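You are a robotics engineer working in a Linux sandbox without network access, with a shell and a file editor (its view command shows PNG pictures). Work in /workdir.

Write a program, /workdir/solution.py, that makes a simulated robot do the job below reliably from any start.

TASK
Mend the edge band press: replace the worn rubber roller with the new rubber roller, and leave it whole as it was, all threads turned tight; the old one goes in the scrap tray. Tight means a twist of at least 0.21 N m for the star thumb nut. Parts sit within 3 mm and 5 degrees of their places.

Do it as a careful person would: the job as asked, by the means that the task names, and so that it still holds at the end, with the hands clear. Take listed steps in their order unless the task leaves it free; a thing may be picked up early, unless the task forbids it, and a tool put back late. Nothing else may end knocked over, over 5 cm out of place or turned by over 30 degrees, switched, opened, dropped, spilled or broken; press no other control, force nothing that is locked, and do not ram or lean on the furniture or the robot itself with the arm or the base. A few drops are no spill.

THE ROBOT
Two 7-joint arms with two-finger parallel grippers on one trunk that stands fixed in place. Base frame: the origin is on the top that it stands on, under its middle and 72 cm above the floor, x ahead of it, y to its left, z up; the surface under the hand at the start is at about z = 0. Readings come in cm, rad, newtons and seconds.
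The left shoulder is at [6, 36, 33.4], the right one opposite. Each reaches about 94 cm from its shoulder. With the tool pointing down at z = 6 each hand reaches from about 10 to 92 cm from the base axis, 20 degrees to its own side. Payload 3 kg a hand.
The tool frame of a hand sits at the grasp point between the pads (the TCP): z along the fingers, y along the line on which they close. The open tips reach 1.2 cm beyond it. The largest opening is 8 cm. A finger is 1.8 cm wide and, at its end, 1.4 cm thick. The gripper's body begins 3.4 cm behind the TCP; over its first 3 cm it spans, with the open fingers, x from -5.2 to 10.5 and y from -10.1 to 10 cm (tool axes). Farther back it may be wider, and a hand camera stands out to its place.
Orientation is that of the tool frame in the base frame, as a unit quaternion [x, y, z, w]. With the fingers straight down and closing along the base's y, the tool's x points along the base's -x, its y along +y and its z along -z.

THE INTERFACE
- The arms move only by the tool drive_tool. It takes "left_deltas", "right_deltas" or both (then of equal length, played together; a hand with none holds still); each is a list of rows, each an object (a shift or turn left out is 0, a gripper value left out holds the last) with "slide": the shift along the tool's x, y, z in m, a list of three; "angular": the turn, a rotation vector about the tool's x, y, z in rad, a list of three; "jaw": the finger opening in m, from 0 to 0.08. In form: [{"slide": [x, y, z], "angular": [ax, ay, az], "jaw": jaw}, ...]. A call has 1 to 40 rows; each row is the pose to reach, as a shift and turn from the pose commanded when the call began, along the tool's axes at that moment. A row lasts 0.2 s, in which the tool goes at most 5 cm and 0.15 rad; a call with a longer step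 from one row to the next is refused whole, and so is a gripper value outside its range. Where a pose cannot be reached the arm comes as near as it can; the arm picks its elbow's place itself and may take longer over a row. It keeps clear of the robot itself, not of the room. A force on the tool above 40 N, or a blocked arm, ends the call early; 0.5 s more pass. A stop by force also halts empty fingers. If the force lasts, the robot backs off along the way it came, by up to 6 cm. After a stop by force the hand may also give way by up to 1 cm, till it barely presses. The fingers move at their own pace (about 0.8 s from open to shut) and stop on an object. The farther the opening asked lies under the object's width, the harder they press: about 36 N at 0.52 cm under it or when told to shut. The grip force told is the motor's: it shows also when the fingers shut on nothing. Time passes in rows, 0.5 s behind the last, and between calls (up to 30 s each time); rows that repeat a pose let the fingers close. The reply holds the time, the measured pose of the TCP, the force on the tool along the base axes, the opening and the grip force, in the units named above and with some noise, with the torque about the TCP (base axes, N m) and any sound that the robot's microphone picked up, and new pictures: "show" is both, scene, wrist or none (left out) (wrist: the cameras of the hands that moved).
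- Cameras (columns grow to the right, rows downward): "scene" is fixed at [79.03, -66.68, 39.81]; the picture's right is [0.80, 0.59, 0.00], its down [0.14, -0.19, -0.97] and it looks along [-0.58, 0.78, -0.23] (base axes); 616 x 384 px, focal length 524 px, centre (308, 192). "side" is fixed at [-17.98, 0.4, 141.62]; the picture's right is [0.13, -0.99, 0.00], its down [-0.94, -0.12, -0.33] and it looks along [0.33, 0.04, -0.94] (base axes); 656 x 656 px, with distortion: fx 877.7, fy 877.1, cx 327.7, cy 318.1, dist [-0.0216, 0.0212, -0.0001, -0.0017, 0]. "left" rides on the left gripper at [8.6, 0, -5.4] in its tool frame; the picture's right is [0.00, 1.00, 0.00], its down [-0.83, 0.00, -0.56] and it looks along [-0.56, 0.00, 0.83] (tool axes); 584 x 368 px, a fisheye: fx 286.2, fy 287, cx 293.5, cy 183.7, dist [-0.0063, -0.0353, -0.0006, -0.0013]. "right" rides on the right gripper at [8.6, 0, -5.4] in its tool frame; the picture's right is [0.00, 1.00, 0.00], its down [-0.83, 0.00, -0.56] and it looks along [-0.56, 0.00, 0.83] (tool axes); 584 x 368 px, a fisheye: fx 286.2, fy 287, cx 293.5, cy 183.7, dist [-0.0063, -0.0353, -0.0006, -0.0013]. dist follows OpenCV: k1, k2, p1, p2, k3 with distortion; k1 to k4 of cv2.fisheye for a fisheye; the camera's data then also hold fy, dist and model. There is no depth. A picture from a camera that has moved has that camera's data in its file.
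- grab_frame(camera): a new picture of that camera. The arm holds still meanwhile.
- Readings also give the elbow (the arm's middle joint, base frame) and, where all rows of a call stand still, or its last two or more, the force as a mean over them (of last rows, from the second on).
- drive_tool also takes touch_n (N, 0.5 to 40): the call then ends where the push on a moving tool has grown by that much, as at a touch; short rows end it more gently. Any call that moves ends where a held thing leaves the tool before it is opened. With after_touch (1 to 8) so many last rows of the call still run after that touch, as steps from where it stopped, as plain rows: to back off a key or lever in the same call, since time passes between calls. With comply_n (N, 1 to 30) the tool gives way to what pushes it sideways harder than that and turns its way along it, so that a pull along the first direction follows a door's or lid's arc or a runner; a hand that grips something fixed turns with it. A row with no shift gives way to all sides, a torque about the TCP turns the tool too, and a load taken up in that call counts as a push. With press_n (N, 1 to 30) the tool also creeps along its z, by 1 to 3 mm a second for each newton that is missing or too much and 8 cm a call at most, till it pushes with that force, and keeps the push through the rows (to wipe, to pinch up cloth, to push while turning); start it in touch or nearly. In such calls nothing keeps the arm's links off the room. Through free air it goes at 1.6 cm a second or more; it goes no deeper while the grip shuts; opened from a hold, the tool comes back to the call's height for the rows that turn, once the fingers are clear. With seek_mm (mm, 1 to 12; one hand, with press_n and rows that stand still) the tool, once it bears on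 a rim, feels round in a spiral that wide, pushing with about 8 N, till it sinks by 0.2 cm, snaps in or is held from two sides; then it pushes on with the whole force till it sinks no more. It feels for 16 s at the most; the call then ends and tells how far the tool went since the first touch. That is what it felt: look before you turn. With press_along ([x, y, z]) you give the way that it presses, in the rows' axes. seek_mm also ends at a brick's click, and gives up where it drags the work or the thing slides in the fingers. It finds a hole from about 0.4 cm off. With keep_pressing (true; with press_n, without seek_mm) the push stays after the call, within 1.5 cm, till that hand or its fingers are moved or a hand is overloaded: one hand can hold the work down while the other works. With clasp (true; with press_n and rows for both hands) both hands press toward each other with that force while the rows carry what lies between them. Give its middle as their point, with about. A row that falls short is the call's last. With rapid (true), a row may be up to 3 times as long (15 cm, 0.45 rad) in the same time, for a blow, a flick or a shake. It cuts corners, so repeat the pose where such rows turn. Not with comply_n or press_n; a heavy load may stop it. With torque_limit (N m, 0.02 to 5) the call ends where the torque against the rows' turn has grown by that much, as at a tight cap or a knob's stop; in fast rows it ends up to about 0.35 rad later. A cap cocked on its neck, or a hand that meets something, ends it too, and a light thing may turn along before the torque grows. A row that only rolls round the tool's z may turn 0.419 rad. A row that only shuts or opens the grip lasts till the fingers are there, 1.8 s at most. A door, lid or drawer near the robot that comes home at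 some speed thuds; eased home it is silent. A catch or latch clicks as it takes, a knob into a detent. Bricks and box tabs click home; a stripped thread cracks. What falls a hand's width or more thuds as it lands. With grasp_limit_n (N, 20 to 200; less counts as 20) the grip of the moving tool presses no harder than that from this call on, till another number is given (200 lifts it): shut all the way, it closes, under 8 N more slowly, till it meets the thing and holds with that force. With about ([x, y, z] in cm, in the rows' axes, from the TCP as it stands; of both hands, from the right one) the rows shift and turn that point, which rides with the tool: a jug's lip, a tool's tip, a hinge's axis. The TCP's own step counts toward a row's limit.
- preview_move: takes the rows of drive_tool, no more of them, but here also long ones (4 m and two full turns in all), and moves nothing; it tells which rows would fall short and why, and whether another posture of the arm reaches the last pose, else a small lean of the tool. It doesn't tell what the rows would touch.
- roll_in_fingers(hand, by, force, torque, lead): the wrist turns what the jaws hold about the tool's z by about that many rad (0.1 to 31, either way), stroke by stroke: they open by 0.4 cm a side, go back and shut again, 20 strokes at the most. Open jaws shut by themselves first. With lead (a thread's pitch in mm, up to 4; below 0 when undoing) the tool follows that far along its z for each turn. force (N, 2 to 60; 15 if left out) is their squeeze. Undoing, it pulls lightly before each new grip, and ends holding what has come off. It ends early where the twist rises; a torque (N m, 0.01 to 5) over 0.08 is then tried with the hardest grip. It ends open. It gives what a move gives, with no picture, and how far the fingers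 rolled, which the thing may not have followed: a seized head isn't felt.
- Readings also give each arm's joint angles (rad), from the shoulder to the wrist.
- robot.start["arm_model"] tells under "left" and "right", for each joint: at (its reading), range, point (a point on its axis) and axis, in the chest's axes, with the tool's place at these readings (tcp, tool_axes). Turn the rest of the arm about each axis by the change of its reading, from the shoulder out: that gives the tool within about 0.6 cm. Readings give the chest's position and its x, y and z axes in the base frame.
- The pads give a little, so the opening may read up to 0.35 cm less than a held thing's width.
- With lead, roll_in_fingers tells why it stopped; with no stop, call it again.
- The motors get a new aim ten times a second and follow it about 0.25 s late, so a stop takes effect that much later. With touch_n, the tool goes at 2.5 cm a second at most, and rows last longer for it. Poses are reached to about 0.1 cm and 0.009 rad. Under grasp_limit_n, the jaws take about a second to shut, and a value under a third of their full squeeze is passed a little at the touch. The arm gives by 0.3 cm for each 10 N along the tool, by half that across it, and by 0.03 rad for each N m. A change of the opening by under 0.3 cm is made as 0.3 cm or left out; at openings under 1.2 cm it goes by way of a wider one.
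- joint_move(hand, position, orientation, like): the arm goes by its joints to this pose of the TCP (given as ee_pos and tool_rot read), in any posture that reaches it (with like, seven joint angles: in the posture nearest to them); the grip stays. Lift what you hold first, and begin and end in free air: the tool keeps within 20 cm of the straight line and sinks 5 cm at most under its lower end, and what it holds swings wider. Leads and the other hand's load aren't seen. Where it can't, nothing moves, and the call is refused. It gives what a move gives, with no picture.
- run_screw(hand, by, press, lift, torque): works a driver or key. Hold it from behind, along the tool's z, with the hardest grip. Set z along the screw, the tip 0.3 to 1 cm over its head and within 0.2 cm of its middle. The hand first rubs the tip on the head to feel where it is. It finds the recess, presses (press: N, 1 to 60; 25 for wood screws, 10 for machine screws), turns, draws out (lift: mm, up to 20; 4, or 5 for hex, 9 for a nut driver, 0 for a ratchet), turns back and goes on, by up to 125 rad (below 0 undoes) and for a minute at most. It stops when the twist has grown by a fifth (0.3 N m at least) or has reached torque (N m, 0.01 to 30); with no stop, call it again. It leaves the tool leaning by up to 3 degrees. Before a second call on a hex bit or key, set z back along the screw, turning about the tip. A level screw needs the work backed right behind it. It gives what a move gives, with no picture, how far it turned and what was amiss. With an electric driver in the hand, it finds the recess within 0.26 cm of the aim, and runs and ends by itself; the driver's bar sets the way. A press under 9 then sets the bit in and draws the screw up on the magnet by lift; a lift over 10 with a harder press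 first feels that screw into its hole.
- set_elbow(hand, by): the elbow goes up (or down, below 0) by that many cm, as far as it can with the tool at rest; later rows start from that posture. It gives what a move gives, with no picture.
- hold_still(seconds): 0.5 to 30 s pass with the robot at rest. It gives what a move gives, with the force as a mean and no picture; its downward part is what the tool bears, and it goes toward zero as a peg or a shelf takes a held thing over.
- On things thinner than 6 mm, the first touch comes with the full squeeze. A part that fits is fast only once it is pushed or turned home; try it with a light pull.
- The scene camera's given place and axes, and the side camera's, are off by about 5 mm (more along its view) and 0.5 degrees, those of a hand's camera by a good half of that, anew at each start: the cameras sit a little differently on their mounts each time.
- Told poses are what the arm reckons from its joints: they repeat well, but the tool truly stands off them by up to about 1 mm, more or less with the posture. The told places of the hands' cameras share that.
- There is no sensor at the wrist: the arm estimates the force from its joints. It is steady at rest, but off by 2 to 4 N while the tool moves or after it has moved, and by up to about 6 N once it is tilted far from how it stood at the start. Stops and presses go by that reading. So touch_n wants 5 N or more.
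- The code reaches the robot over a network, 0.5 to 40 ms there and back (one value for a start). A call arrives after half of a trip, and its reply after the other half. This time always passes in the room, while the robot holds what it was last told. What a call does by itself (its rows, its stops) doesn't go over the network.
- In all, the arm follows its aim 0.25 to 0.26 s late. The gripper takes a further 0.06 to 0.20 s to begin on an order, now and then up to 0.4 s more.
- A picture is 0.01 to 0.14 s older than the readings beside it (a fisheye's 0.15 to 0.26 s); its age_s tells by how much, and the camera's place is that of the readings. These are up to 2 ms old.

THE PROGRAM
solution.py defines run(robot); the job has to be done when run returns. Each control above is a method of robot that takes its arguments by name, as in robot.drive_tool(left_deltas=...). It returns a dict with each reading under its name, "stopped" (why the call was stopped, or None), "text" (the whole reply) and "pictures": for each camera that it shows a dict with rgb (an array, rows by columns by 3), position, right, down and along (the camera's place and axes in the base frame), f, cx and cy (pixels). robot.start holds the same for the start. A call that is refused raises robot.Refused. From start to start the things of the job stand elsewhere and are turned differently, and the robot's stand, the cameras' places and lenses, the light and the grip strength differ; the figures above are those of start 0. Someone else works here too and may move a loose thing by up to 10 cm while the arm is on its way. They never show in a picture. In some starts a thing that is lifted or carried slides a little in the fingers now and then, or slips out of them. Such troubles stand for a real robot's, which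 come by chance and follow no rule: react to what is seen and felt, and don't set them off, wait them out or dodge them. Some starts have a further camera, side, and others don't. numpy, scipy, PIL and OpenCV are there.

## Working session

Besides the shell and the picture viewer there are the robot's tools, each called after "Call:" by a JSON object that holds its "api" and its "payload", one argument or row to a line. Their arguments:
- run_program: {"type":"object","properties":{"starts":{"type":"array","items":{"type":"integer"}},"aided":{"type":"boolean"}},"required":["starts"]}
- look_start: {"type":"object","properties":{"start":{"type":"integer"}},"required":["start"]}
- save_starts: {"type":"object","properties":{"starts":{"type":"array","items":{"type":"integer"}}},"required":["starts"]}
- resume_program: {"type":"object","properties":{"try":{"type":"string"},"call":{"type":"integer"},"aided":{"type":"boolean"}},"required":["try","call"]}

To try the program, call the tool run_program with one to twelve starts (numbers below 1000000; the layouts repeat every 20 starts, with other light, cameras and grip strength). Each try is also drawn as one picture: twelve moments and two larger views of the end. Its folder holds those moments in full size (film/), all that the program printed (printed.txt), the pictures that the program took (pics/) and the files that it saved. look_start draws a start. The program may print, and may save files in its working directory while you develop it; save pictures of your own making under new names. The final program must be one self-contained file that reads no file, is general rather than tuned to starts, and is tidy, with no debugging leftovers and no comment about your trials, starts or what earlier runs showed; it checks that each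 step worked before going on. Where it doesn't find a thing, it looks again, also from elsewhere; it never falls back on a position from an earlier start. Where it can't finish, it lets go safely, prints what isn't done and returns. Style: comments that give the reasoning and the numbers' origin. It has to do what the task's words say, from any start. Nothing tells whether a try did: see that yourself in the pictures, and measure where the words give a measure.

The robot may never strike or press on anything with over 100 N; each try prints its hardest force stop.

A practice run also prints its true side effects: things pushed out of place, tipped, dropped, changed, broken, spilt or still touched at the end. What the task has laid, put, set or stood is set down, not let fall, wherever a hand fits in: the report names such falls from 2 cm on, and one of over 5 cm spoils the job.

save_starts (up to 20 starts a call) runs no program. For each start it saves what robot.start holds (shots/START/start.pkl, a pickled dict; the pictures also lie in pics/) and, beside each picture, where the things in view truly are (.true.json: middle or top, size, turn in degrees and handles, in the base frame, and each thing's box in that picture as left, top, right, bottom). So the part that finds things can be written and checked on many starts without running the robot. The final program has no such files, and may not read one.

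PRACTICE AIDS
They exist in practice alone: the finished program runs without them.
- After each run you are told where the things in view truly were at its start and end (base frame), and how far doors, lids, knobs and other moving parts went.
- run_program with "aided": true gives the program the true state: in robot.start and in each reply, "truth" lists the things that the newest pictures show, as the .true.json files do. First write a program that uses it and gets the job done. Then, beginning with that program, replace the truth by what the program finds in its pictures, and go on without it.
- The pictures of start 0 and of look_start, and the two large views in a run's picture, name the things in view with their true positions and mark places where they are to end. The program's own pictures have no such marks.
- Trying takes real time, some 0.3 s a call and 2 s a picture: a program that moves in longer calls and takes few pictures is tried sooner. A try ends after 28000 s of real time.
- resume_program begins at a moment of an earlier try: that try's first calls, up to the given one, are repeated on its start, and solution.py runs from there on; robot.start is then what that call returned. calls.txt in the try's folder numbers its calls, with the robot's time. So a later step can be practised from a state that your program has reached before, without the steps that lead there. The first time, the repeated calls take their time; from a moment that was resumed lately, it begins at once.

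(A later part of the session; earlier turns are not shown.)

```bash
    def approach(self, arm, part, grasps):
        """Bring the open fingers down round a part, by the first grasp that the arm can follow."""
        terrain = self.terrain()
        self.use(arm)
        for pos, rot, opening in grasps[:8]:
            if arm.can_follow([*arm.route(pos, rot, terrain), (pos, rot)]):
                break
        else:
            raise Mishap(f'the {arm.side} hand cannot get at the {part.name}')
        arm.set_jaws(opening)
        arm.travel(pos, rot, terrain)
        stopped = arm.feel(pos + 0.6 * UP, rot, 0.5) and arm.feel(pos + 0.6 * UP, rot)
        if not stopped:
            arm.feel(pos + 0.3 * UP, rot)
            arm.feel(pos, rot, 0.15) and arm.feel(pos, rot, 0.15)
        if arm.pos[2] > pos[2] + 0.25:
            raise Mishap(f'something is in the way of the fingers at the {part.name}')

    def grip(self, arm, part):
        """Close on a part; 0.8 under its width the fingers press with their full force."""
        arm.set_jaws(part.width - 0.8)
        if not arm.grips() or arm.read('finger_gap') > part.width + 0.5:
            part.state = 'askew'
            raise Mishap(f'the fingers did not close on the {part.name} as they should')

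    def hold(self, arm, part, pose):
        """Note that the part, at this pose, is now in the hand; the fingers have centred it."""
        offset = (pose.pos - arm.pos) @ arm.rot * (1, 0, 1)
        rot = arm.rot.T @ pose.rot
        if not part.round:
            # They have also squared it up.
            side = np.sign(rot[1, 0]) * np.array([0.0, 1.0, 0.0])
            up = rot[:, 2] * (1, 0, 1) / length(rot[::2, 2])
            rot = np.c_[side, np.cross(up, side), up]
        arm.load, arm.part = part.at(offset, rot), part
        part.state = 'unknown'

    def lift_clear(self, arm, spare=0.0):
        """Raise the held part straight up off its pegs or from between its neighbours."""
        rise = -self.terrain().clearance(arm.carried().cloud(), 0.4)
        if arm.feel_to(arm.pos[2] + max(rise, 0) + 0.6 + spare, step=0.45):
            raise Mishap(f'the {arm.part.name} sticks')

    def pick(self, arm, part):
        if part in self.nuts and part.state == 'seated':
            return self.unscrew(part)
        self.approach(arm, part, self.grasps(arm, part))
        self.grip(arm, part)
        self.hold(arm, part, part)
        return self.lift_clear(arm)

    def release(self, arm, opening, pose, state):
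        """Open the fingers, note where the part is, and draw the hand up out of the way."""
        arm.part.put(pose, state)
        arm.let_go(opening)
        self.withdraw(arm)

    def withdraw(self, arm):
        hand = arm.pos + hand_cloud(arm.opening) @ arm.rot.T
        rise = 1.5 - self.terrain().clearance(hand, 1.8)
        if rise > 0:
            arm.follow([(arm.pos + rise * UP, arm.rot)], 1.5)

    def turns_for(self, arm):
        """The turns of the hand in which it may put down what it holds."""
        load = arm.load
        if not load.round:
            return [self.press.rot @ turn('z', flip) @ load.rot.T for flip in (0, 180)]
        tilt, lean = load.righting(load.rot[:, 2])
        # A cylinder as high as it is wide falls upright from up to 45 degrees; 30 is safe.
        if lean > 30 and load.EITHER_WAY_UP:
            tilt = np.clip(wrap(2 * (tilt + np.sign(tilt) * lean + 90)) / 2, -35, 50)
        return [down(yaw, tilt) for yaw in range(0, 360, 10)]

    def placings(self, arm, middle, terrain):
        """Poses of the hand that bring the held part's middle there, the best first."""
        options = []
        for rot in self.turns_for(arm):
            pos = middle - rot @ arm.load.pos
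            if arm.load.round and abs(arm.carried(pos, rot).rot[2, 2]) < 0.99:
                pos[2] -= terrain.clearance(arm.carried(pos, rot).cloud())
            # Where the fingertips reach lower than the part, it slides the last 3 mm itself.
            fit = self.fits(arm, arm.load, pos, rot, terrain, 0.4)
            if fit:
                options.append((fit[0] + abs(arm.swing(pos, rot)) / 360, pos + fit[1] * UP, rot, fit[2]))
        return sorted(options, key=lambda option: option[0])

    def set_down(self, arm, pos, rot, opening, terrain, spare=0.0):
        """Carry the part to a pose, lower it till it rests, and let go."""
        arm.travel(pos, rot, terrain, spare)
        if arm.pos[2] > pos[2] + spare + 1.5:
            arm.follow([(pos + (spare + 1.2) * UP, rot)], 1.2)
        arm.feel_to(pos[2] - 0.5, pos[2])
        # A part that has slid in the fingers touches earlier, but not by more than this.
        if arm.pos[2] > pos[2] + 1.0:
            raise Mishap(f'something lies where the {arm.part.name} was to go')
        pose = arm.carried()
        level = abs(pose.rot[2, 2]) > 0.98 and (pose.EITHER_WAY_UP or pose.lean() < 90)
        if level:
            middle = np.r_[pose.pos[:2], terrain.height(pose.pos) + pose.half[2]]
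            pose = pose.at(middle, np.eye(3) if pose.round else turn('z', heading(pose.rot)))
        self.release(arm, opening, pose, 'level' if level else 'askew')

    def lay_by(self, arm, spare=0.0):
        """Put the held part on the nearest bare piece of board that both hands can work at."""
        part, terrain = arm.part, self.terrain()
        upright = arm.load.rot[2, 2] < -0.95
        x, y = np.meshgrid(np.arange(7, 23, 0.5), np.arange(-34, 20.0))
        spots = np.c_[x.ravel(), y.ravel(), np.full(x.size, BOARD + part.half[2])]
        costs = np.hypot(*(spots[:, :2] - part.spot).T)
        if part.round and upright:
            costs += 30 * (np.abs(spots[:, 1]) < 16)  # keep off the long parts' way
        previews = 0
        for middle in self.press.world(spots[np.argsort(costs)]):
            footprint = part.at(middle, self.press.rot).cloud()
            shared = part not in (self.worn, self.new) or self.left.near(middle)
            if (not self.right.near(middle) or not shared or terrain.height(footprint).min() < BOARD - 0.1
                    or terrain.height(footprint, 1.8 if upright else 4.0).max() > BOARD + 0.1):
                continue
            for cost, pos, rot, opening in self.placings(arm, middle, terrain)[::3][:4]:
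                if cost < 2.6 and previews < 24:
                    previews += 1
                    if arm.can_follow([*arm.route(pos, rot, terrain, spare), (pos, rot)]):
                        return self.set_down(arm, pos, rot, opening, terrain, spare)
        raise Mishap(f'there is no free place for the {part.name}')

    def make_ready(self, part, arm):
        """See to it that the part stands level and well measured where this arm can take it."""
        for _ in range(5):
            if part.state != 'seated':
                self.locate(part)
            grasps = self.grasps(arm, part)
            if grasps and part.state != 'askew' and (part.round or self.central(part, grasps[0])):
                return
            self.move_aside(part)
        raise Mishap(f'the {part.name} will not stand')

    @staticmethod
    def central(part, grasp):
        return abs(part.local(grasp[0])[1]) < 0.5

    def move_aside(self, part):
        first = self.arm_for(part.pos)
        arm = first if self.grasps(first, part) else self.left if first is self.right else self.right
        self.pick(arm, part)
        self.lay_by(arm)

    # -- the nuts

    def held_by_thread(self):
        """Pull lightly; if the nut does not come, let the pull off again."""
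        arm = self.right
        start, rot = arm.pos, arm.rot
        held = arm.feel_to(start[2] + 0.9, start[2], step=0.15)
        if held:
            arm.follow([(start, rot)], 1.0)
        return held

    def unscrew(self, nut):
        arm = self.right
        pos = nut.world([0, 0, nut.grip - nut.half[2] + ENGAGED * (nut.strokes == 0)])
        rot = down(arm.yaw_at(pos, arm.stroke_start(-STROKE)))
        loose = nut.width + 0.8
        self.approach(arm, nut, [(pos, rot, loose + 0.5)])
        self.grip(arm, nut)
        advance = 0.0
        for _ in range(14):
            if nut.strokes == 0:
                self.hold(arm, nut, nut.at(nut.pos + ENGAGED * UP))
                if not self.held_by_thread():
                    return self.lift_clear(arm)
                arm.load, nut.state = None, 'seated'
            if arm.stroke(-STROKE, (loose, advance)) or not arm.grips():
                nut.state = 'askew'
                raise Mishap('the nut could not be turned')
            nut.strokes = max(nut.strokes - 1, 0)
            advance = -PITCH * STROKE / (2 * np.pi)
        raise Mishap('the nut does not come off')

    def screw_on(self, nut):
        """Start the held nut on its stud and run it down.  False if the thread did not take."""
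        arm, terrain = self.right, self.terrain()
        middle = self.seat_of(nut).pos + ENGAGED * UP
        rot = down(arm.yaw_at(middle, arm.stroke_start(STROKE)))
        pos = middle - rot @ arm.load.pos
        for aside in (0, 0.2, -0.2):
            self.lower_onto_pegs(pos + aside * rot[:, 0], rot, terrain)
            # The fingers must not open before the thread holds the nut.
            if arm.pos[2] < pos[2] + 0.9:
                arm.stroke(STROKE)
                if self.held_by_thread():
                    break
            self.lift_clear(arm)
        else:
            return False
        nut.put(self.seat_of(nut), 'seated')
        arm.load, nut.strokes = None, 1
        # Quick strokes up to a turn short of the seat.
        while nut.strokes < 6:
            nut.strokes += 1
            if arm.stroke(STROKE, (nut.width + 0.8, PITCH * STROKE / (2 * np.pi)), torque_limit=0.45):
                break
        return True

    def tighten(self, nut):
        """Turn the nut in the fingers till the twist has risen to TIGHT twice running."""
        arm, turned, stops = self.right, nut.strokes * STROKE, 0
        nut.strokes = 8
        for _ in range(7):
            stop = arm.call('roll_in_fingers', hand='right', by=8 if stops == 0 else 2, force=30,
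                            lead=10 * PITCH, torque=TIGHT)
            turned += arm.reading['fingers rolled']
            stops = stops + 1 if 'twist' in stop else 0
            if stops == 2:
                break
        arm.set_jaws(nut.width + 1.5)
        self.withdraw(arm)
        if stops < 2:
            raise Mishap('the nut does not come tight')
        # It must have run down nearly its whole thread, or something under it sits high.
        if turned / (2 * np.pi) * PITCH < ENGAGED - 0.2:
            raise Mishap('the nut came tight too early')

    # -- building up

    def lower_onto_pegs(self, pos, rot, terrain):
        """Lower the held part towards its seat; it stops there, or on a peg that it misses."""
        arm = self.right
        over = 0.2 - terrain.clearance(arm.carried(pos, rot).cloud(), 0.4)
        arm.travel(pos, rot, terrain)
        arm.settle(pos + over * UP, rot)
        arm.feel_to(pos[2] - 0.4, pos[2])

    def slip_on(self, part, attempt):
        """Put the held part on its pegs.  False if it will not go down."""
        arm, terrain = self.right, self.terrain()
        seat = self.seat_of(part)
        options = self.placings(arm, seat.pos, terrain)
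        if not options:
            raise Mishap(f'there is no room for the hand at the seat of the {part.name}')
        _, pos, rot, opening = options[0]
        # The fingers leave a part's place open only along the tool's x.  Round parts find
        # their peg from 1.5 mm off, and are tried to both sides.  A long part that catches
        # with one end turns in the fingers, so it is laid by after each try.
        shifts = ([(0, 0), (0.2, 0), (-0.2, 0)] if part.round
                  else [LONG_TRIES[attempt % len(LONG_TRIES)]])
        for x, y in shifts:
            self.lower_onto_pegs(pos + rot @ (x, y, 0), rot, terrain)
            # The nearest place at which a part can catch lies 1.1 above its seat.
            if arm.pos[2] < pos[2] + 0.7:
                self.release(arm, opening, seat, 'seated')
                return True
            self.lift_clear(arm, 0 if part.round else DROOP)
        return False

    # -- the steps, each of which is tried again after a mishap

    def take_off(self, part, attempt):
        if part.state != 'seated':
            self.locate(part)
        self.move_aside(part)

    def stand_new_roller(self, part, attempt):
        self.make_ready(part, self.right)

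    def scrap(self, part, attempt):
        for _ in range(4):
            self.locate(self.tray)
            if part.state != 'seated':
                self.locate(part)
                if np.all(np.abs(self.tray.local(part.pos)) < self.tray.half - (1, 1, -0.2)):
                    return
            arm = self.arm_for(self.tray.pos)
            if part.state == 'askew' or not self.grasps(arm, part) or (arm is self.left and part.state == 'seated'):
                self.move_aside(part)
                continue
            self.pick(arm, part)
            terrain = self.terrain()
            middle = np.r_[self.tray.pos[:2], terrain.height(self.tray.pos) + part.half[2]]
            for _, pos, rot, opening in self.placings(arm, middle, terrain)[:8]:
                if arm.can_follow([*arm.route(pos, rot, terrain), (pos, rot)]):
                    self.set_down(arm, pos, rot, opening, terrain)
                    break
            else:
                raise Mishap('the hand cannot get into the tray')
        raise Mishap('the worn roller is not in the tray')

    def put_on(self, part, attempt):
        if attempt or not part.round or part is self.new or part in self.nuts:
            self.check_press()
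        self.make_ready(part, self.right)
        self.pick(self.right, part)
        if not (self.screw_on(part) if part in self.nuts else self.slip_on(part, attempt)):
            self.lay_by(self.right, 0 if part.round else DROOP)
            raise Mishap(f'the {part.name} did not go on')
        if part in self.nuts:
            self.tighten(part)

    def recover(self, mishap):
        """Get both hands empty and clear after a mishap, and find what it has moved."""
        for _ in range(4):
            try:
                for arm in (self.right, self.left):
                    if arm.load:
                        self.get_rid_of_load(arm)
                    elif isinstance(mishap, Slip) and mishap.arm is arm:
                        # It has fallen about straight down.
                        pose = mishap.last_seen
                        ground = self.terrain().height(pose.pos) + pose.half[2]
                        arm.part.put(pose.at(np.r_[pose.pos[:2], min(ground, pose.pos[2])]), 'askew')
                    if arm.part and arm.pos[2] < 30:
                        arm.set_jaws(max(arm.opening, arm.part.width + 1.2))
                    self.withdraw(arm)
                if not isinstance(mishap, Slip):
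                    self.take_stock()
                return
            except Mishap as further:
                print(f'While recovering: {further}.')
                mishap = further

    def get_rid_of_load(self, arm):
        """Lay the held part by; failing that, lower it where it is till it rests."""
        try:
            self.lift_clear(arm)
            self.lay_by(arm, 1.5)
        except Slip:
            raise
        except Mishap:
            if arm.load:
                arm.feel_to(FINGERTIP)
                self.release(arm, arm.load.width + 1.2, arm.carried(), 'askew')

    def persist(self, step, part):
        for attempt in range(TRIES):
            try:
                return step(part, attempt)
            except Mishap as mishap:
                print(f'Trying again, as {mishap}.')
                self.recover(mishap)
        raise Stuck(f'the {part.name} could not be handled in {TRIES} tries')

    def steps(self):
        """What is to be done, in order: (what it achieves, the step, its part)."""
        above = self.stack[:-1]
        return [('new roller made ready', self.stand_new_roller, self.new),
                *((f'{part.name} taken off', self.take_off, part) for part in above),
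                ('worn roller put in the scrap tray', self.scrap, self.worn),
                *((f'{part.name} put on', self.put_on, part) for part in (self.new, *above[::-1]))]

    def clear_hands(self):
        for arm in (self.right, self.left):
            try:
                if arm.load:
                    self.get_rid_of_load(arm)
                self.withdraw(arm)
                self.rest(arm)
            except Mishap as mishap:
                print(f'While clearing the hands: {mishap}.')


LONG_TRIES = [(0, 0), (0, 0), (0.08, 0), (-0.08, 0), (0, 0.07), (0, -0.07)]
DROOP = 3.0


def run(robot):
    job = Job(robot)
    to_do = job.steps()
    try:
        job.survey()
        while to_do:
            job.persist(*to_do[0][1:])
            to_do.pop(0)
        print('The press is mended, and the worn roller is in the scrap tray.')
    except (Stuck, Mishap, robot.Refused) as reason:
        print(f'Stopped, as {reason}.  Not done: {", ".join(step[0] for step in to_do)}.')
    job.clear_hands()
EOF
python - <<'EOF'
import re
def sub(f,a,b,n=1):
    s=open(f).read(); assert a in s,(f,a); open(f,'w').write(s.replace(a,b) if n==0 else s.replace(a,b,n))
A='/workdir/src/a_geometry.py';B='/workdir/src/b_vision.py';C='/workdir/src/c_arm.py'
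sub(A,'''    def __init__(self, last_seen):
        super().__init__(f'the {last_seen.name} slipped out of the fingers')
        self.last_seen = last_seen''','''    def __init__(self, arm, last_seen):
        super().__init__(f'the {last_seen.name} slipped out of the fingers')
        self.arm, self.last_seen = arm, last_seen''')
sub(C,"raise Slip(part)","raise Slip(self, part)")
sub(A,'''    def shown(self):
        """The piece of the part that has its colours."""
        return self

    def pieces(self):
        return [self]

''','')
sub(A,'''    def world(self, points):''','''    def shown(self):
        """The piece of it that has its colours."""
        return self

    def pieces(self):
        """The convex pieces that make it up."""
        return [self]

    def world(self, points):''')
sub(A,'''        # seated: on its studs or pin.  level: upright on a flat surface.  placed: where
        # the hand left it, as far as is known.  unknown: not to be found at present.''','''        # seated: on its studs or pin.  level: upright on a flat surface.  askew: in any
        # other pose, or known only roughly.  unknown: in the hand, or yet to be found.''')
sub(A,'''    EITHER_WAY_UP = False
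''','''    EITHER_WAY_UP = False
    strokes = 8  # of the wrist that it takes to get it off
''')
sub(C,"        self.load = None  # the held part, placed in the tool frame\n","        self.part = None  # the part that it holds, or held last\n        self.load = None  # a copy of the held part, placed in the tool frame\n")
sub(C,"def route(self, pos, rot, terrain):","def route(self, pos, rot, terrain, spare=0.0):")
sub(C,"(1.2, 0.9) if self.load","(1.2, 0.9 + spare) if self.load")
sub(C,'''    def travel(self, pos, rot, terrain):
        self.follow(self.route(pos, rot, terrain),''','''    def travel(self, pos, rot, terrain, spare=0.0):
        self.follow(self.route(pos, rot, terrain, spare),''')
sub(B,"def coloured(self, colours, wood):","def coloured(self, colours):")
sub(B,"np.float32(wood + shade)","np.float32(self.wood + shade)")
sub(B,"        self.correct(mount)\n\n    def correct","        self.wood = None  # the wood's tint in this picture\n        self.yaw = None   # of the hand\n        self.correct(mount)\n\n    def correct")
sub(B,'''    def __init__(self, view, contour, blind):
        self.view, self.blind = view, blind
        hull = cv2.convexHull(contour)''','''    def __init__(self, view, patch, blind):
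        self.view, self.blind = view, blind
        # The hull closes bores, stripes and the notches of the star.
        hull = cv2.convexHull(cv2.findNonZero(patch.astype(np.uint8)))''')
EOF
cat > dev/hook.py <<'EOF'


# ===================== development hook (not part of the final program)
import pickle as _pk, time as _time, traceback as _tb, builtins as _bi
_LOG = open('log.txt', 'w')
def _log(*a): _bi.print(*a, file=_LOG, flush=True)
_said = []
def print(*a):
    _log('SAY', *a); _said.append(' '.join(map(str, a)))
_NAMES = {'star nut': 'star thumb nut', 'yoke': 'roller yoke', 'worn roller': 'worn rubber roller', 'new roller': 'new rubber roller'}
class _Proxy:
    def __init__(s, r): s.r, s.start, s.Refused, s.n, s.truth, s.t = r, r.start, r.Refused, 0, None, 0
    def __getattr__(s, name):
        def f(**k):
            s.n += 1
            try: r = getattr(s.r, name)(**k)
            except s.r.Refused as e:
                _log(s.n, name, 'REFUSED', e); raise
            h = k.get('hand') or ('left' if 'left_deltas' in k else 'right')
            if name == 'grab_frame':
                s.truth = r.get('truth'); _log(s.n, 'pic', k['camera'])
            elif name == 'preview_move':
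                if 'short' in r['text']: _log(s.n, 'preview', r['text'][:200])
            else:
                s.t = r['time']; R = Rotation.from_quat(r[h + '_tool_rot']).as_matrix()
                rows = k.get(h + '_deltas', [])
                _log(s.n, 't%.0f' % s.t, name[:5], h[0], len(rows), 'T' if 'touch_n' in k else '', r[h + '_ee_pos'], 'yaw %.2f z(%.3f %.3f)' % (heading(R), R[0, 2], R[1, 2]),
                     'F', r[h + '_force'], 'gap', r[h + '_finger_gap'], 'q7', r[h + '_joint angles'][6], (r['stopped'] or '')[-150:-45].split('hand): ')[-1][:60] if name == 'drive_tool' else (r['stopped'], r.get('fingers rolled')), r.get('heard') or '')
            return r
        return f
def _true(px, part, near=None):
    c = [t for t in px.truth or [] if t['name'] == _NAMES.get(part.name, part.name) and 'centre' in t]
    return min(c, key=lambda t: length(np.array(t['centre']) - (part.pos if near is None else near)), default=None)
def _wrap(cls, name, after):
    old = getattr(cls, name)
    def new(self, *a, **k):
        r = old(self, *a, **k); after(self, r, *a); return r
    setattr(cls, name, new)
_run = run
def run(robot):
    px = _Proxy(robot); J = []
    def keep(job, view, arm, *a):
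        _pk.dump((px.n, arm.side, view.picture, arm.mount, view.wood, None if job.press is None else (job.press.pos, job.press.rot),
                  [(p.pos, p.rot, p.state) for p in job.things], px.truth), open('v%04d.pkl' % px.n, 'wb'))
    _wrap(Workplace, 'view_from', keep)
    def ex(job, r, part):
        t = _true(px, part)
        _log('EXAM', part.name, r, part.state, np.round(part.pos, 2), 'lean %.0f yaw %.2f' % (part.lean(), heading(part.rot)), t and ('TRUE', t['centre'], t['tilt'], t['yaw'], 'err', np.round(part.pos - t['centre'], 2)))
    _wrap(Workplace, 'examine', ex)
    _wrap(Workplace, 'set_press', lambda job, r, p: _log('PRESS', np.round(p.pos[:2], 3), round(heading(p.rot), 3), np.round(job.right.mount[:3], 2), np.round(np.degrees(job.right.mount[3:]), 2)))
    _wrap(Workplace, 'best_pose', lambda job, r, *a: _log('BEST', round(r[0], 2), r[2]))
    old = Job.persist
    def persist(job, step, part):
        _log('STEP', px.n, step.__name__, part.name); J[:] = [job]
        return old(job, step, part)
    Job.persist = persist
    def inhand(job, tag):
        for arm in (job.right, job.left):
            if arm.load and 'truth' in robot.start:
                px.grab_frame(camera=arm.side); c = arm.carried(); t = _true(px, arm.part, c.pos)
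                if t: _log('INHAND', tag, arm.part.name, np.round((np.array(t['centre']) - c.pos) @ arm.rot, 2), 'tilt', t['tilt'])
    if _INHAND: _wrap(Arm, 'settle', lambda arm, r, *a: inhand(J[0], 'settle'))
    if '_extra' in globals(): _extra(px, J)
    try: _run(px)
    except Exception:
        _log(_tb.format_exc()); _bi.print(_tb.format_exc()[-700:])
    _bi.print(len(_said), 'messages; last:', _said[-1][:150] if _said else '')
_INHAND = True
EOF
cat > dev/build.sh <<'EOF'
#!/bin/sh
# build.sh [dev [extra.py]]
cd /workdir; cat src/*.py > solution.py
[ "$1" = dev ] && cat dev/hook.py $2 >> solution.py
python -c "import runpy,os; os.chdir('/tmp'); runpy.run_path('/workdir/solution.py')" && wc -l solution.py
EOF
chmod +x dev/build.sh; dev/build.sh dev
```

```text
1599 solution.py
```

```bash
cd /workdir && wc -l src/*.py dev/hook.py && cat src/a_geometry.py
```

```text
  320 src/a_geometry.py
  253 src/b_vision.py
  224 src/c_arm.py
  311 src/d_workplace.py
  423 src/e_job.py
   68 dev/hook.py
 1599 total
"""Replace the worn rubber roller of the edge band press.

The press is a stack on two studs and three pins: two star nuts, the finger
guard, two spacer sleeves, the yoke, the brass collar and the roller.  The
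right hand takes the stack apart, lays the parts on the board, swaps the
roller and builds the stack up again.  The left hand serves the places that lie
too near the right shoulder.  All places come from the hand cameras.

Lengths are in cm and angles in degrees, in the robot's base frame, unless a
comment says otherwise.  The sizes of the press and its board were measured in
the hand cameras' pictures, those of the hand likewise and by touch.
"""
import copy
import functools
import itertools

import cv2
import numpy as np
from scipy.ndimage import map_coordinates
from scipy.optimize import least_squares
from scipy.spatial import ConvexHull
from scipy.spatial.transform import Rotation

UP = np.array([0.0, 0.0, 1.0])
BOARD = 1.8       # top of the wooden board
BASE = 4.2        # top of the press's green base
STUD = 9.8        # the studs stand this far to either side of the middle pin
FINGERTIP = 1.24  # the fingertips reach this far beyond the TCP


class Stuck(Exception):
    """A step cannot be finished; the text says which and why."""


class Mishap(Exception):
    """Something went otherwise than planned; the step can be tried again."""


class Slip(Mishap):
    """A part has left the fingers; last_seen is the part as it was held."""

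    def __init__(self, arm, last_seen):
        super().__init__(f'the {last_seen.name} slipped out of the fingers')
        self.arm, self.last_seen = arm, last_seen


# ---------------------------------------------------------------- geometry

def turn(axis, angle):
    return Rotation.from_euler(axis, angle, degrees=True).as_matrix()


def spin(vector):
    """The rotation matrix of a rotation vector in rad."""
    return Rotation.from_rotvec(vector).as_matrix()


def spin_between(start, end):
    """The rotation vector (rad, in the axes of start) from start to end."""
    return Rotation.from_matrix(start.T @ end).as_rotvec()


def down(yaw, tilt=0.0):
    """Fingers down, the camera looking towards yaw; tilt > 0 raises the camera."""
    return turn('z', yaw) @ np.diag([-1.0, 1.0, -1.0]) @ turn('y', tilt)


def heading(rot):
    """The yaw of a frame, read from its y axis, which a tilt leaves alone."""
    return np.degrees(np.arctan2(-rot[0, 1], rot[1, 1]))


def wrap(angle):
    return (angle + 180) % 360 - 180


def length(vector):
    return float(np.linalg.norm(vector))


def along_ring(corners, spacing):
    """Points at about this spacing round a closed polygon, none on a corner."""
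    points = []
    for a, b in zip(corners, np.roll(corners, -1, axis=0)):
        count = max(1, round(length(b - a) / spacing))
        points.append(a + np.outer((np.arange(count) + 0.5) / count, b - a))
    return np.vstack(points)


def circle(radius, x=0.0, y=0.0, z=0.0):
    angles = np.arange(24) * np.pi / 12
    return np.c_[x + radius * np.cos(angles), y + radius * np.sin(angles), np.full(24, z)]


class Solid:
    """A box (size x, y, z) or a cylinder about its z (size diameter, height)."""

    def __init__(self, size, pos=(0, 0, 0), rot=np.eye(3), colours=()):
        self.round = len(size) == 2
        self.half = np.array([size[0], *size] if self.round else size, float) / 2
        self.pos, self.rot, self.colours = np.array(pos, float), rot, colours

    def at(self, pos, rot=None):
        other = copy.copy(self)
        other.pos, other.rot = np.array(pos, float), self.rot if rot is None else rot
        return other

    def shown(self):
        """The piece of it that has its colours."""
        return self

    def pieces(self):
        """The convex pieces that make it up."""
        return [self]

    def world(self, points):
        return self.pos + np.asarray(points) @ self.rot.T

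    def local(self, points):
        return (np.asarray(points) - self.pos) @ self.rot

    def corners(self):
        if self.round:
            radius, _, z = self.half
            return self.world(np.vstack([circle(radius, z=z), circle(radius, z=-z)]))
        return self.world(self.half * list(itertools.product((-1, 1), repeat=3)))

    def cloud(self):
        """Points through the solid, closer together than a stud with its margin is wide."""
        axes = [np.linspace(-h, h, int(2 * h / 0.9) + 2) for h in self.half]
        points = np.stack(np.meshgrid(*axes), -1).reshape(-1, 3)
        if self.round:
            points = points[np.hypot(*points[:, :2].T) <= self.half[0]]
        return np.vstack([self.world(points), self.corners()])

    def outline(self, eye):
        """Points on the silhouette, counter-clockwise as seen from an eye above."""
        corners = self.corners()
        rays = corners - eye
        hull = ConvexHull(rays[:, :2] / np.maximum(-rays[:, 2:], 0.1))
        return along_ring(corners[hull.vertices], 0.4)

    def top(self, x, y):
        """The height of the upper face over these places, 0 beside the solid."""
        faces = ConvexHull(self.corners()).equations
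        rise = np.where(np.abs(faces[:, 2]) < 1e-6, 1e-6, faces[:, 2])
        z = -(faces[:, 3] + x[..., None] * faces[:, 0] + y[..., None] * faces[:, 1]) / rise
        upper, lower = z[..., rise > 0].min(-1), z[..., rise < 0].max(-1)
        return np.where(upper >= lower, upper, 0)


class Part(Solid):
    """A loose thing.  Its x is the width that the fingers span, its z points up.

    seat is its middle in the frame of the press, and spot the place in that frame near
    which it is laid by.  grip is the height of the TCP over its underside, and marks are
    dark shapes on its top (stripes or holes).
    """
    EITHER_WAY_UP = True

    def __init__(self, name, size, colours, seat=None, spot=None, grip=None, marks=()):
        super().__init__(size, colours=colours)
        self.name, self.seat, self.spot, self.grip, self.marks = name, seat, spot, grip, marks
        self.width = size[0]
        # seated: on its studs or pin.  level: upright on a flat surface.  askew: in any
        # other pose, or known only roughly.  unknown: in the hand, or yet to be found.
        self.state = 'unknown'
        self.seen_from = None  # the yaw of the look that last measured it

    def put(self, pose, state):
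        self.pos, self.rot, self.state = pose.pos, pose.rot, state

    def lean(self):
        return np.degrees(np.arccos(np.clip(self.rot[2, 2], -1, 1)))

    def rests(self, yaw):
        """The ways it may lie on a flat surface: its turn and the height of its middle."""
        ways = [(turn('z', yaw), self.half[2])]
        if self.round:
            ways += [(turn('z', a) @ turn('y', 90), self.half[0]) for a in (0, 45, 90, 135)]
        return ways

    def righting(self, axis):
        """The hand's tilt that best stands up a part with this axis in the tool frame.

        Also returns the lean that is left: at the board the hand can tilt only from -35
        (the camera touches) to 50 degrees (the box opposite does).
        """
        tilt = np.degrees(np.arctan2(axis[0], -axis[2]))
        tilt = 7.5 + (wrap(2 * (tilt - 7.5)) / 2 if self.EITHER_WAY_UP else wrap(tilt - 7.5))
        possible = np.clip(tilt, -35, 50)
        return possible, abs(tilt - possible)

    def holds(self):
        """Poses of the hand that grip the part: (cost, position, turn, room to go higher)."""
        top_grip = self.world([0, 0, self.grip - self.half[2]])
        # The pads must cover 0.38 of its side at the least.
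        room = 2 * self.half[2] + FINGERTIP - 0.38 - self.grip
        if not self.round:
            return [(abs(off), top_grip + off * self.rot[:, 1], self.rot @ down(yaw), room)
                    for yaw in (90, -90) for off in (0, -2.5, 2.5)]
        if self.lean() < 12:
            return [(0, top_grip, down(yaw), room) for yaw in range(0, 360, 10)]
        # It lies or leans: close across its axis, tilted so that it can be stood up.
        axis = self.rot[:, 2]
        yaws = [np.degrees(np.arctan2(axis[1], axis[0])) + more for more in (0, 180)]
        if self.lean() > 168:
            yaws = range(0, 360, 20)
        return [(self.righting(axis @ down(yaw, tilt))[1] / 8 + abs(tilt) / 100, self.pos,
                 down(yaw, tilt), 0.75) for yaw in yaws for tilt in (50, 40, 25, 10, 0, -20, -35)]


class Nut(Part):
    EITHER_WAY_UP = False
    strokes = 8  # of the wrist that it takes to get it off

    def shown(self):
        """Only the star is red; the hub under it is black.  The lobes' hull is 3.1 across."""
        return Solid((3.1, 1.1), self.world([0, 0, 0.5]), self.rot, self.colours)

    def rests(self, yaw):
        return [(np.eye(3), self.half[2]), (turn('y', 180), self.half[2])]


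class Tray(Part):
    def pieces(self):
        x, y, z = 2 * self.half
        walls = [((0.6, y, z), (side * (x - 0.6) / 2, 0, 0)) for side in (-1, 1)]
        walls += [((x, 0.6, z), (0, side * (y - 0.6) / 2, 0)) for side in (-1, 1)]
        floor = ((x, y, 0.4), (0, 0, 0.2 - z / 2))
        return [Solid(size, self.world(pos), self.rot) for size, pos in (*walls, floor)]

    def rests(self, yaw):
        """It is nearly square, so its blob does not tell which way it is turned."""
        return [(turn('z', yaw + more), self.half[2]) for more in (0, 45, 90, 135)]


def guard_stripes():
    """The guard's six slanted stripes, counter-clockwise."""
    corners = np.array([(-1, -1), (1, -1), (1, 1), (-1, 1)]) * (2.0, 0.483)
    return [np.array([(x, y + (k - 2.5) * 2.25 - 0.3125 * x, 0.25) for x, y in corners])
            for k in range(6)]


def press_fixtures():
    """What stays on the board, in the frame of the press: x ahead, y along the yoke."""
    steel = ('steel', 'black')
    solids = [Solid((35, 86, BOARD), (9, 0, BOARD / 2)),
              Solid((11, 25, BASE), (-0.5, 0, BASE / 2)),
              Solid((3.2, 24.4, 0.1), (-4.2, 0, BASE), colours=('steel', 'red')),  # FEED plate
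              Solid((0.8, 6.3), (0, 0, 7.35), colours=steel),                      # middle pin
              Solid((1.0, 2.0), (-3, -19.5, 2.8), colours=('brown',)),             # peg
              Solid((1.5, 12, 2.0), (13, 27, 2.8), colours=('brown',)),            # row of pegs
              Solid((15, 14, 1.2), (1, 28, 2.4), colours=('brown',)),              # two battens
              Solid((33, 90, 0.4), (36.5, 0, 13.1), turn('y', -54))]               # leaflets
    for side in (-1, 1):
        solids += [Solid((4.4, 5.2), (0, 5 * side, 6.8), colours=steel),           # steel roller
                   Solid((0.8, 1.1), (0, 5 * side, 9.95), colours=steel),          # its pin
                   Solid((1.6, 5.2), (0, STUD * side, 6.8), colours=steel),        # post
                   Solid((0.8, 4.4), (0, STUD * side, 11.6), colours=steel)]       # stud
    return solids


# The robot's own fixed parts: the camera pole with its clamp, and the feet of both arms.
ROBOT = [Solid((6, 90), (0, 0, 45)), Solid((15, 13), (0, 0, 6.5), colours=('steel', 'black')),
         Solid((20, 45), (6, 36, 22.5)), Solid((20, 45), (6, -36, 22.5))]

# The hand without its fingers, in the tool frame: palm, side box, camera with stalk, wrist.
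# It is taken 0.25 lower than it is, for safety.
CAMERA = np.array([8.6, 0, -5.4])
HAND = (0, 0, 0.25) + np.vstack([solid.cloud() for solid in (
    Solid((4.2, 20.2, 7.6), (0, 0, -7.2)), Solid((3.2, 3.6, 6), (-3.6, 0, -7.4)),
    Solid((2.6, 3.0, 2.6), (9.2, 0, -6.5), turn('y', -34)),
    Solid((6, 2, 1), (5, 0, -8.2), turn('y', -20)), Solid((10, 10), (0, 0, -16)))])


@functools.cache
def hand_cloud(opening):
    """The hand with its fingers, which are 1.4 thick at the end and spread above."""
    fingers = [Solid(size, (0, side * (opening / 2 + out), z)).cloud() for side in (-1, 1)
               for size, out, z in (((1.8, 1.4, 1.8), 0.7, FINGERTIP - 0.9),
                                    ((2.0, 2.4, 2.8), 1.5, -2.0))]
    return np.vstack([HAND, *fingers])


class Terrain:
    """The height of the highest thing over each place, with all things widened by a margin.

    The hand always comes from above, so this tells how low it may go anywhere.
    """
    CELL = 0.2
    ORIGIN = np.array([-10.0, -80.0])
    SHAPE = (450, 850)

    def __init__(self, solids):
        self.heights = {0: np.zeros(self.SHAPE, np.float32)}
        for solid in solids:
            corners = solid.corners()
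            (i0, i1), (j0, j1) = self.cells(np.array([corners.min(0), corners.max(0)]))
            i, j = np.mgrid[i0:i1 + 1, j0:j1 + 1]
            top = solid.top(self.ORIGIN[0] + i * self.CELL, self.ORIGIN[1] + j * self.CELL)
            self.heights[0][i, j] = np.maximum(self.heights[0][i, j], top)

    def cells(self, points):
        index = np.rint((points[..., :2] - self.ORIGIN) / self.CELL).astype(int)
        index = np.clip(index, 0, np.array(self.SHAPE) - 1)
        return index[..., 0], index[..., 1]

    def height(self, points, margin=0):
        if margin not in self.heights:
            size = 2 * round(margin / self.CELL) + 1
            disc = cv2.getStructuringElement(cv2.MORPH_ELLIPSE, (size, size))
            self.heights[margin] = cv2.dilate(self.heights[0], disc)
        return self.heights[margin][self.cells(points)]

    def clearance(self, points, margin=0):
        """How far the points could sink together before one touches."""
        return float((points[:, 2] - self.height(points, margin)).min())
```

```bash
cd /workdir && cat src/b_vision.py
```

```text
# ------------------------------------------------------------------ vision

# Colours as log(R/G), log(B/G) and log(G), each less the wood's, so that the light and
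# the camera's colour cast drop out.  Brightness counts little, since shadows change it.
COLOURS = {'wood': [(0, 0, 0), (0.04, -0.04, -0.7)],
           'red': [(0.6, 0.22, -0.4), (1.0, 0.15, -0.9)],
           'orange': [(0.66, -0.55, -0.5)],
           'yellow': [(0.1, -1.25, 0), (0.16, -0.8, -0.6)],
           'green': [(-0.75, 0.05, -0.6)],
           'blue': [(-0.5, 0.7, -0.6)],
           'brown': [(0.3, 0.05, -1.3)],
           'steel': [(-0.14, 0.24, -0.1), (-0.2, 0.32, 0.6)],
           'black': [(-0.1, 0.22, -1.2), (-0.1, 0.22, -2.0)]}
COLOUR_WEIGHTS = np.array([1, 1, 0.3], np.float32)
FINGER_ROW = 248  # the fingers show below this row of a hand camera's picture


class View:
    """A picture of a hand camera, with the correction of that camera's mount."""

    def __init__(self, picture, mount):
        self.picture = picture
        self.rgb = picture['rgb'].astype(np.float32)
        logs = np.log(cv2.GaussianBlur(self.rgb, (0, 0), 0.7) + 4)
        red, green, blue = cv2.split(logs)
        self.tint = cv2.merge([red - green, blue - green, green])
        self.wood = None  # the wood's tint in this picture
        self.yaw = None   # of the hand
        self.correct(mount)

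    def correct(self, mount):
        """mount: the camera's shift (cm) and turn (rad) in its own axes."""
        told = np.array([self.picture[axis] for axis in ('right', 'down', 'along')])
        self.eye = self.picture['position'] + mount[:3] @ told
        self.axes = spin(mount[3:]) @ told

    def bend(self, angle):
        """The fisheye's image radius, in focal lengths, at an angle off its axis."""
        return angle * np.polyval([*self.picture['dist'][::-1], 1], angle ** 2)

    def project(self, points):
        seen = (np.asarray(points) - self.eye) @ self.axes.T
        radius = np.linalg.norm(seen[..., :2], axis=-1, keepdims=True) + 1e-9
        flat = seen[..., :2] / radius * self.bend(np.arctan2(radius, seen[..., 2:]))
        lens = self.picture
        return flat * (lens['f'], lens['fy']) + (lens['cx'], lens['cy'])

    def rays(self, pixels):
        lens = self.picture
        flat = (np.asarray(pixels) - (lens['cx'], lens['cy'])) / (lens['f'], lens['fy'])
        radius = np.linalg.norm(flat, axis=-1, keepdims=True) + 1e-9
        angles = np.linspace(0, 1.4, 200)
        angle = np.interp(radius, self.bend(angles), angles)
        return np.concatenate([flat / radius * np.sin(angle), np.cos(angle)], -1) @ self.axes

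    def on_plane(self, pixels, z):
        rays = self.rays(pixels)
        return self.eye + rays * (self.eye[2] - z) / np.maximum(-rays[..., 2:], 1e-3)

    def inside(self, pixels):
        """Which pixels lie above the fingers and within the fisheye's circle."""
        off_axis = np.hypot(pixels[..., 0] - self.picture['cx'], pixels[..., 1] - self.picture['cy'])
        return (pixels[..., 1] > 2) & (pixels[..., 1] < FINGER_ROW) & (off_axis < 280)

    def pixels(self):
        return np.dstack(np.mgrid[:self.rgb.shape[0], :self.rgb.shape[1]][::-1])

    def coloured(self, colours):
        """The mask of the pixels that are nearer to these colours than to any other."""
        nearest = {True: np.inf, False: np.inf}
        for name, shades in COLOURS.items():
            for shade in shades:
                away = (((self.tint - np.float32(self.wood + shade)) * COLOUR_WEIGHTS) ** 2).sum(-1)
                nearest[name in colours] = np.minimum(nearest[name in colours], away)
        return nearest[True] < nearest[False]

    def cover(self, rings):
        """The mask of the pixels within these closed rings of points."""
        mask = np.zeros(self.rgb.shape[:2], np.uint8)
        for ring in rings:
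            cv2.fillPoly(mask, [np.rint(self.project(ring) * 16).astype(np.int32)], 1, shift=4)
        return mask > 0

    def edges(self, ring, reach):
        """Find a colour step within reach (pixels) across a ring, at each of its points.

        Returns where the steps lie, the ring's outward normals, and the colours on the
        inner and outer side.  A step lies where the two colours are mixed half and half.
        """
        pixels = self.project(ring)
        tangents = np.roll(pixels, -1, 0) - np.roll(pixels, 1, 0)
        normals = tangents[:, ::-1] * (-1, 1) / np.linalg.norm(tangents, axis=1, keepdims=True)
        offsets = np.linspace(-reach, reach, 21)
        profile = sample(self.rgb, pixels[:, None] + normals[:, None] * offsets[:, None])
        inner, outer = profile[:, :3].mean(1), profile[:, -3:].mean(1)
        step = (inner - outer)[:, None]
        share = ((profile - outer[:, None]) * step).sum(-1) / ((step ** 2).sum(-1) + 1e-6)
        shift = (np.clip(share, 0, 1).sum(1) - 10.5) * reach / 10
        return pixels + normals * shift[:, None], normals, inner, outer


def sample(image, pixels):
    where = [pixels[..., 1], pixels[..., 0]]
    return np.stack([map_coordinates(plane, where, float, order=1, mode='nearest')
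                     for plane in cv2.split(image)], -1)


class Blob:
    """A patch of a part's colours in a view.  Pixels in blind tell nothing about the part."""

    def __init__(self, view, patch, blind):
        self.view, self.blind = view, blind
        # The hull closes bores, stripes and the notches of the star.
        hull = cv2.convexHull(cv2.findNonZero(patch.astype(np.uint8)))
        self.mask = cv2.fillConvexPoly(np.zeros(blind.shape, np.uint8), hull, 1)
        self.points = np.argwhere(self.mask)[:, ::-1]
        self.middle = self.points.mean(0)

    def rim_distance(self):
        """Each pixel's distance from the rim of the patch, below 0 within it."""
        outside, within = (cv2.distanceTransform(m, cv2.DIST_L2, cv2.DIST_MASK_PRECISE)
                           for m in (1 - self.mask, self.mask))
        return np.where(self.mask, 0.5 - within, outside - 0.5)

    def overlap(self, part):
        """Intersection over union of the patch and the part's silhouette."""
        drawn, seen = self.view.cover([part.shown().outline(self.view.eye)]), self.mask > 0
        either = ((drawn | seen) & ~self.blind).sum()
        return (drawn & seen & ~self.blind).sum() / max(either, 0.3 * drawn.sum(), 1)


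def nudged(part, change):
    """The part shifted and turned by (x, y, turn about z[, z, turn about x, about y])."""
    x, y, yaw, z, roll, pitch = np.r_[change, np.zeros(6 - len(change))]
    return part.at(part.pos + (x, y, z), spin([roll, pitch, yaw]) @ part.rot)


def fit_outline(part, blobs, freedoms):
    """Move the part till its silhouette lies on the rims of the blobs."""
    distances = [blob.rim_distance() for blob in blobs]
    for _ in range(4):
        rings = []
        for blob in blobs:
            ring = part.shown().outline(blob.view.eye)
            near_blind = cv2.dilate(blob.blind.astype(np.uint8), np.ones((5, 5)))
            rings.append(part.local(ring[sample(near_blind, blob.view.project(ring))[:, 0] == 0]))

        def misses(change):
            moved = nudged(part, change[1:])
            rims = [sample(distance, blob.view.project(moved.world(ring)))[:, 0] - change[0]
                    for blob, ring, distance in zip(blobs, rings, distances)]
            # change[0] swells the silhouette, as blur does; what is not seen stays as it is.
            return np.concatenate([*rims, 2 * change[:1], 0.5 * change[1:]])

        part = nudged(part, solve(misses, 1 + freedoms)[1:])
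    return part


def solve(misses, unknowns):
    """Least squares from zero on, in which misses of over a pixel or so count less."""
    return least_squares(misses, np.zeros(unknowns), loss='soft_l1', f_scale=0.7, x_scale='jac',
                         max_nfev=25).x


def mark_edges(part, view, reach):
    """The edges of the part's dark marks: points in its own frame, their pixels and normals."""
    found = []
    for mark in part.marks:
        ring = along_ring(mark, 0.3)
        pixels, normals, inner, outer = view.edges(part.world(ring), reach)
        good = view.inside(pixels) & (inner.sum(1) < 0.75 * outer.sum(1))
        found.append((ring[good], pixels[good], normals[good]))
    return [np.vstack(items) for items in zip(*found)]


def edge_misses(part, view, edges):
    points, pixels, normals = edges
    return ((view.project(part.world(points)) - pixels) * normals).sum(1)


def fit_marks(part, view, freedoms=3):
    """Refine the place of a level part by its marks, to a fraction of a pixel."""
    cores = np.vstack([0.9 * along_ring(mark, 0.3) + 0.1 * mark.mean(0) for mark in part.marks])
    steps = np.arange(-1.0, 1.01, 0.1)
    shifts = np.array([(x, y, 0) for x in steps for y in steps])
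    light = sample(view.tint[..., 2], view.project(part.world(cores) + shifts[:, None]))
    part = part.at(part.pos + shifts[light.mean((1, 2)).argmin()])
    scale = view.picture['f'] / length(part.pos - view.eye)  # pixels to the cm
    for reach in (0.35, 0.25, 0.15, 0.15):
        edges = mark_edges(part, view, max(3, reach * scale))
        part = nudged(part, solve(
            lambda change: np.r_[edge_misses(nudged(part, change), view, edges), change], freedoms))
    return part


def calibrate(guard, views):
    """Fit the camera's mount and the guard's place to its stripes, seen from several places.

    The told mount is off by some 3 mm, and the yoke has only 0.7 mm of play.  An error of
    the mount moves with the hand and the guard does not, which tells them apart.
    Returns the mount, the guard, and the median miss in pixels.
    """
    # Each view first finds the stripes by itself, wherever the wrong mount puts them.
    edges = [mark_edges(fit_marks(guard, view, 6), view, 3) for view in views]

    def misses(change):
        for view in views:
            view.correct(change[:6])
        moved = nudged(guard, change[6:])
        return np.concatenate([*(edge_misses(moved, *pair) for pair in zip(views, edges)), change])

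    best = solve(misses, 9)
    return best[:6], nudged(guard, best[6:]), float(np.median(np.abs(misses(best))))


def plate_colours(press, view, blur):
    """The colours on and round the FEED plate, which shows whatever is taken off the press."""
    x, y = np.meshgrid(np.arange(-7, -2.5, 0.15), np.arange(-13.5, 13.6, 0.15))
    grid = np.c_[x.ravel(), y.ravel(), np.full(x.size, BASE)]
    hues = cv2.GaussianBlur(view.tint[..., :2], (0, 0), blur)
    return lambda change: 10 * sample(hues, view.project(nudged(press, change).world(grid))).ravel()


def follow_press(press, view, first_press, first_view):
    """Where the press stands now, given a view of it from where it stood at first."""
    for blur in (5, 1):
        first = plate_colours(first_press, first_view, blur)([])
        now = plate_colours(press, view, blur)
        press = nudged(press, solve(lambda change: now(change) - first, 3))
    return press


def crossing(blobs):
    """Where the sight lines to two blobs pass each other, and how far apart they are there."""
    eyes = [blob.view.eye for blob in blobs]
    rays = [blob.view.rays(blob.middle) for blob in blobs]
    ranges = np.linalg.lstsq(np.c_[rays[0], -rays[1]], eyes[1] - eyes[0], rcond=None)[0]
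    a, b = (eye + ray * far for eye, ray, far in zip(eyes, rays, ranges))
    return (a + b) / 2, length(a - b)


def rough_pose(part, blob, z):
    """The part put level on a blob, its middle at height z and its longer side along the blob's."""
    points = blob.view.on_plane(blob.points[::3], z)
    if part.round:
        return part.at(points.mean(0), np.eye(3))
    x, y = np.linalg.eigh(np.cov(points[:, :2].T))[1][:, -1]
    # Of the two ways round take the one nearer to how it lay before.
    before = heading(part.rot)
    yaw = before + wrap(2 * (np.degrees(np.arctan2(-x, y)) - before)) / 2
    return part.at(points.mean(0), turn('z', yaw))
```

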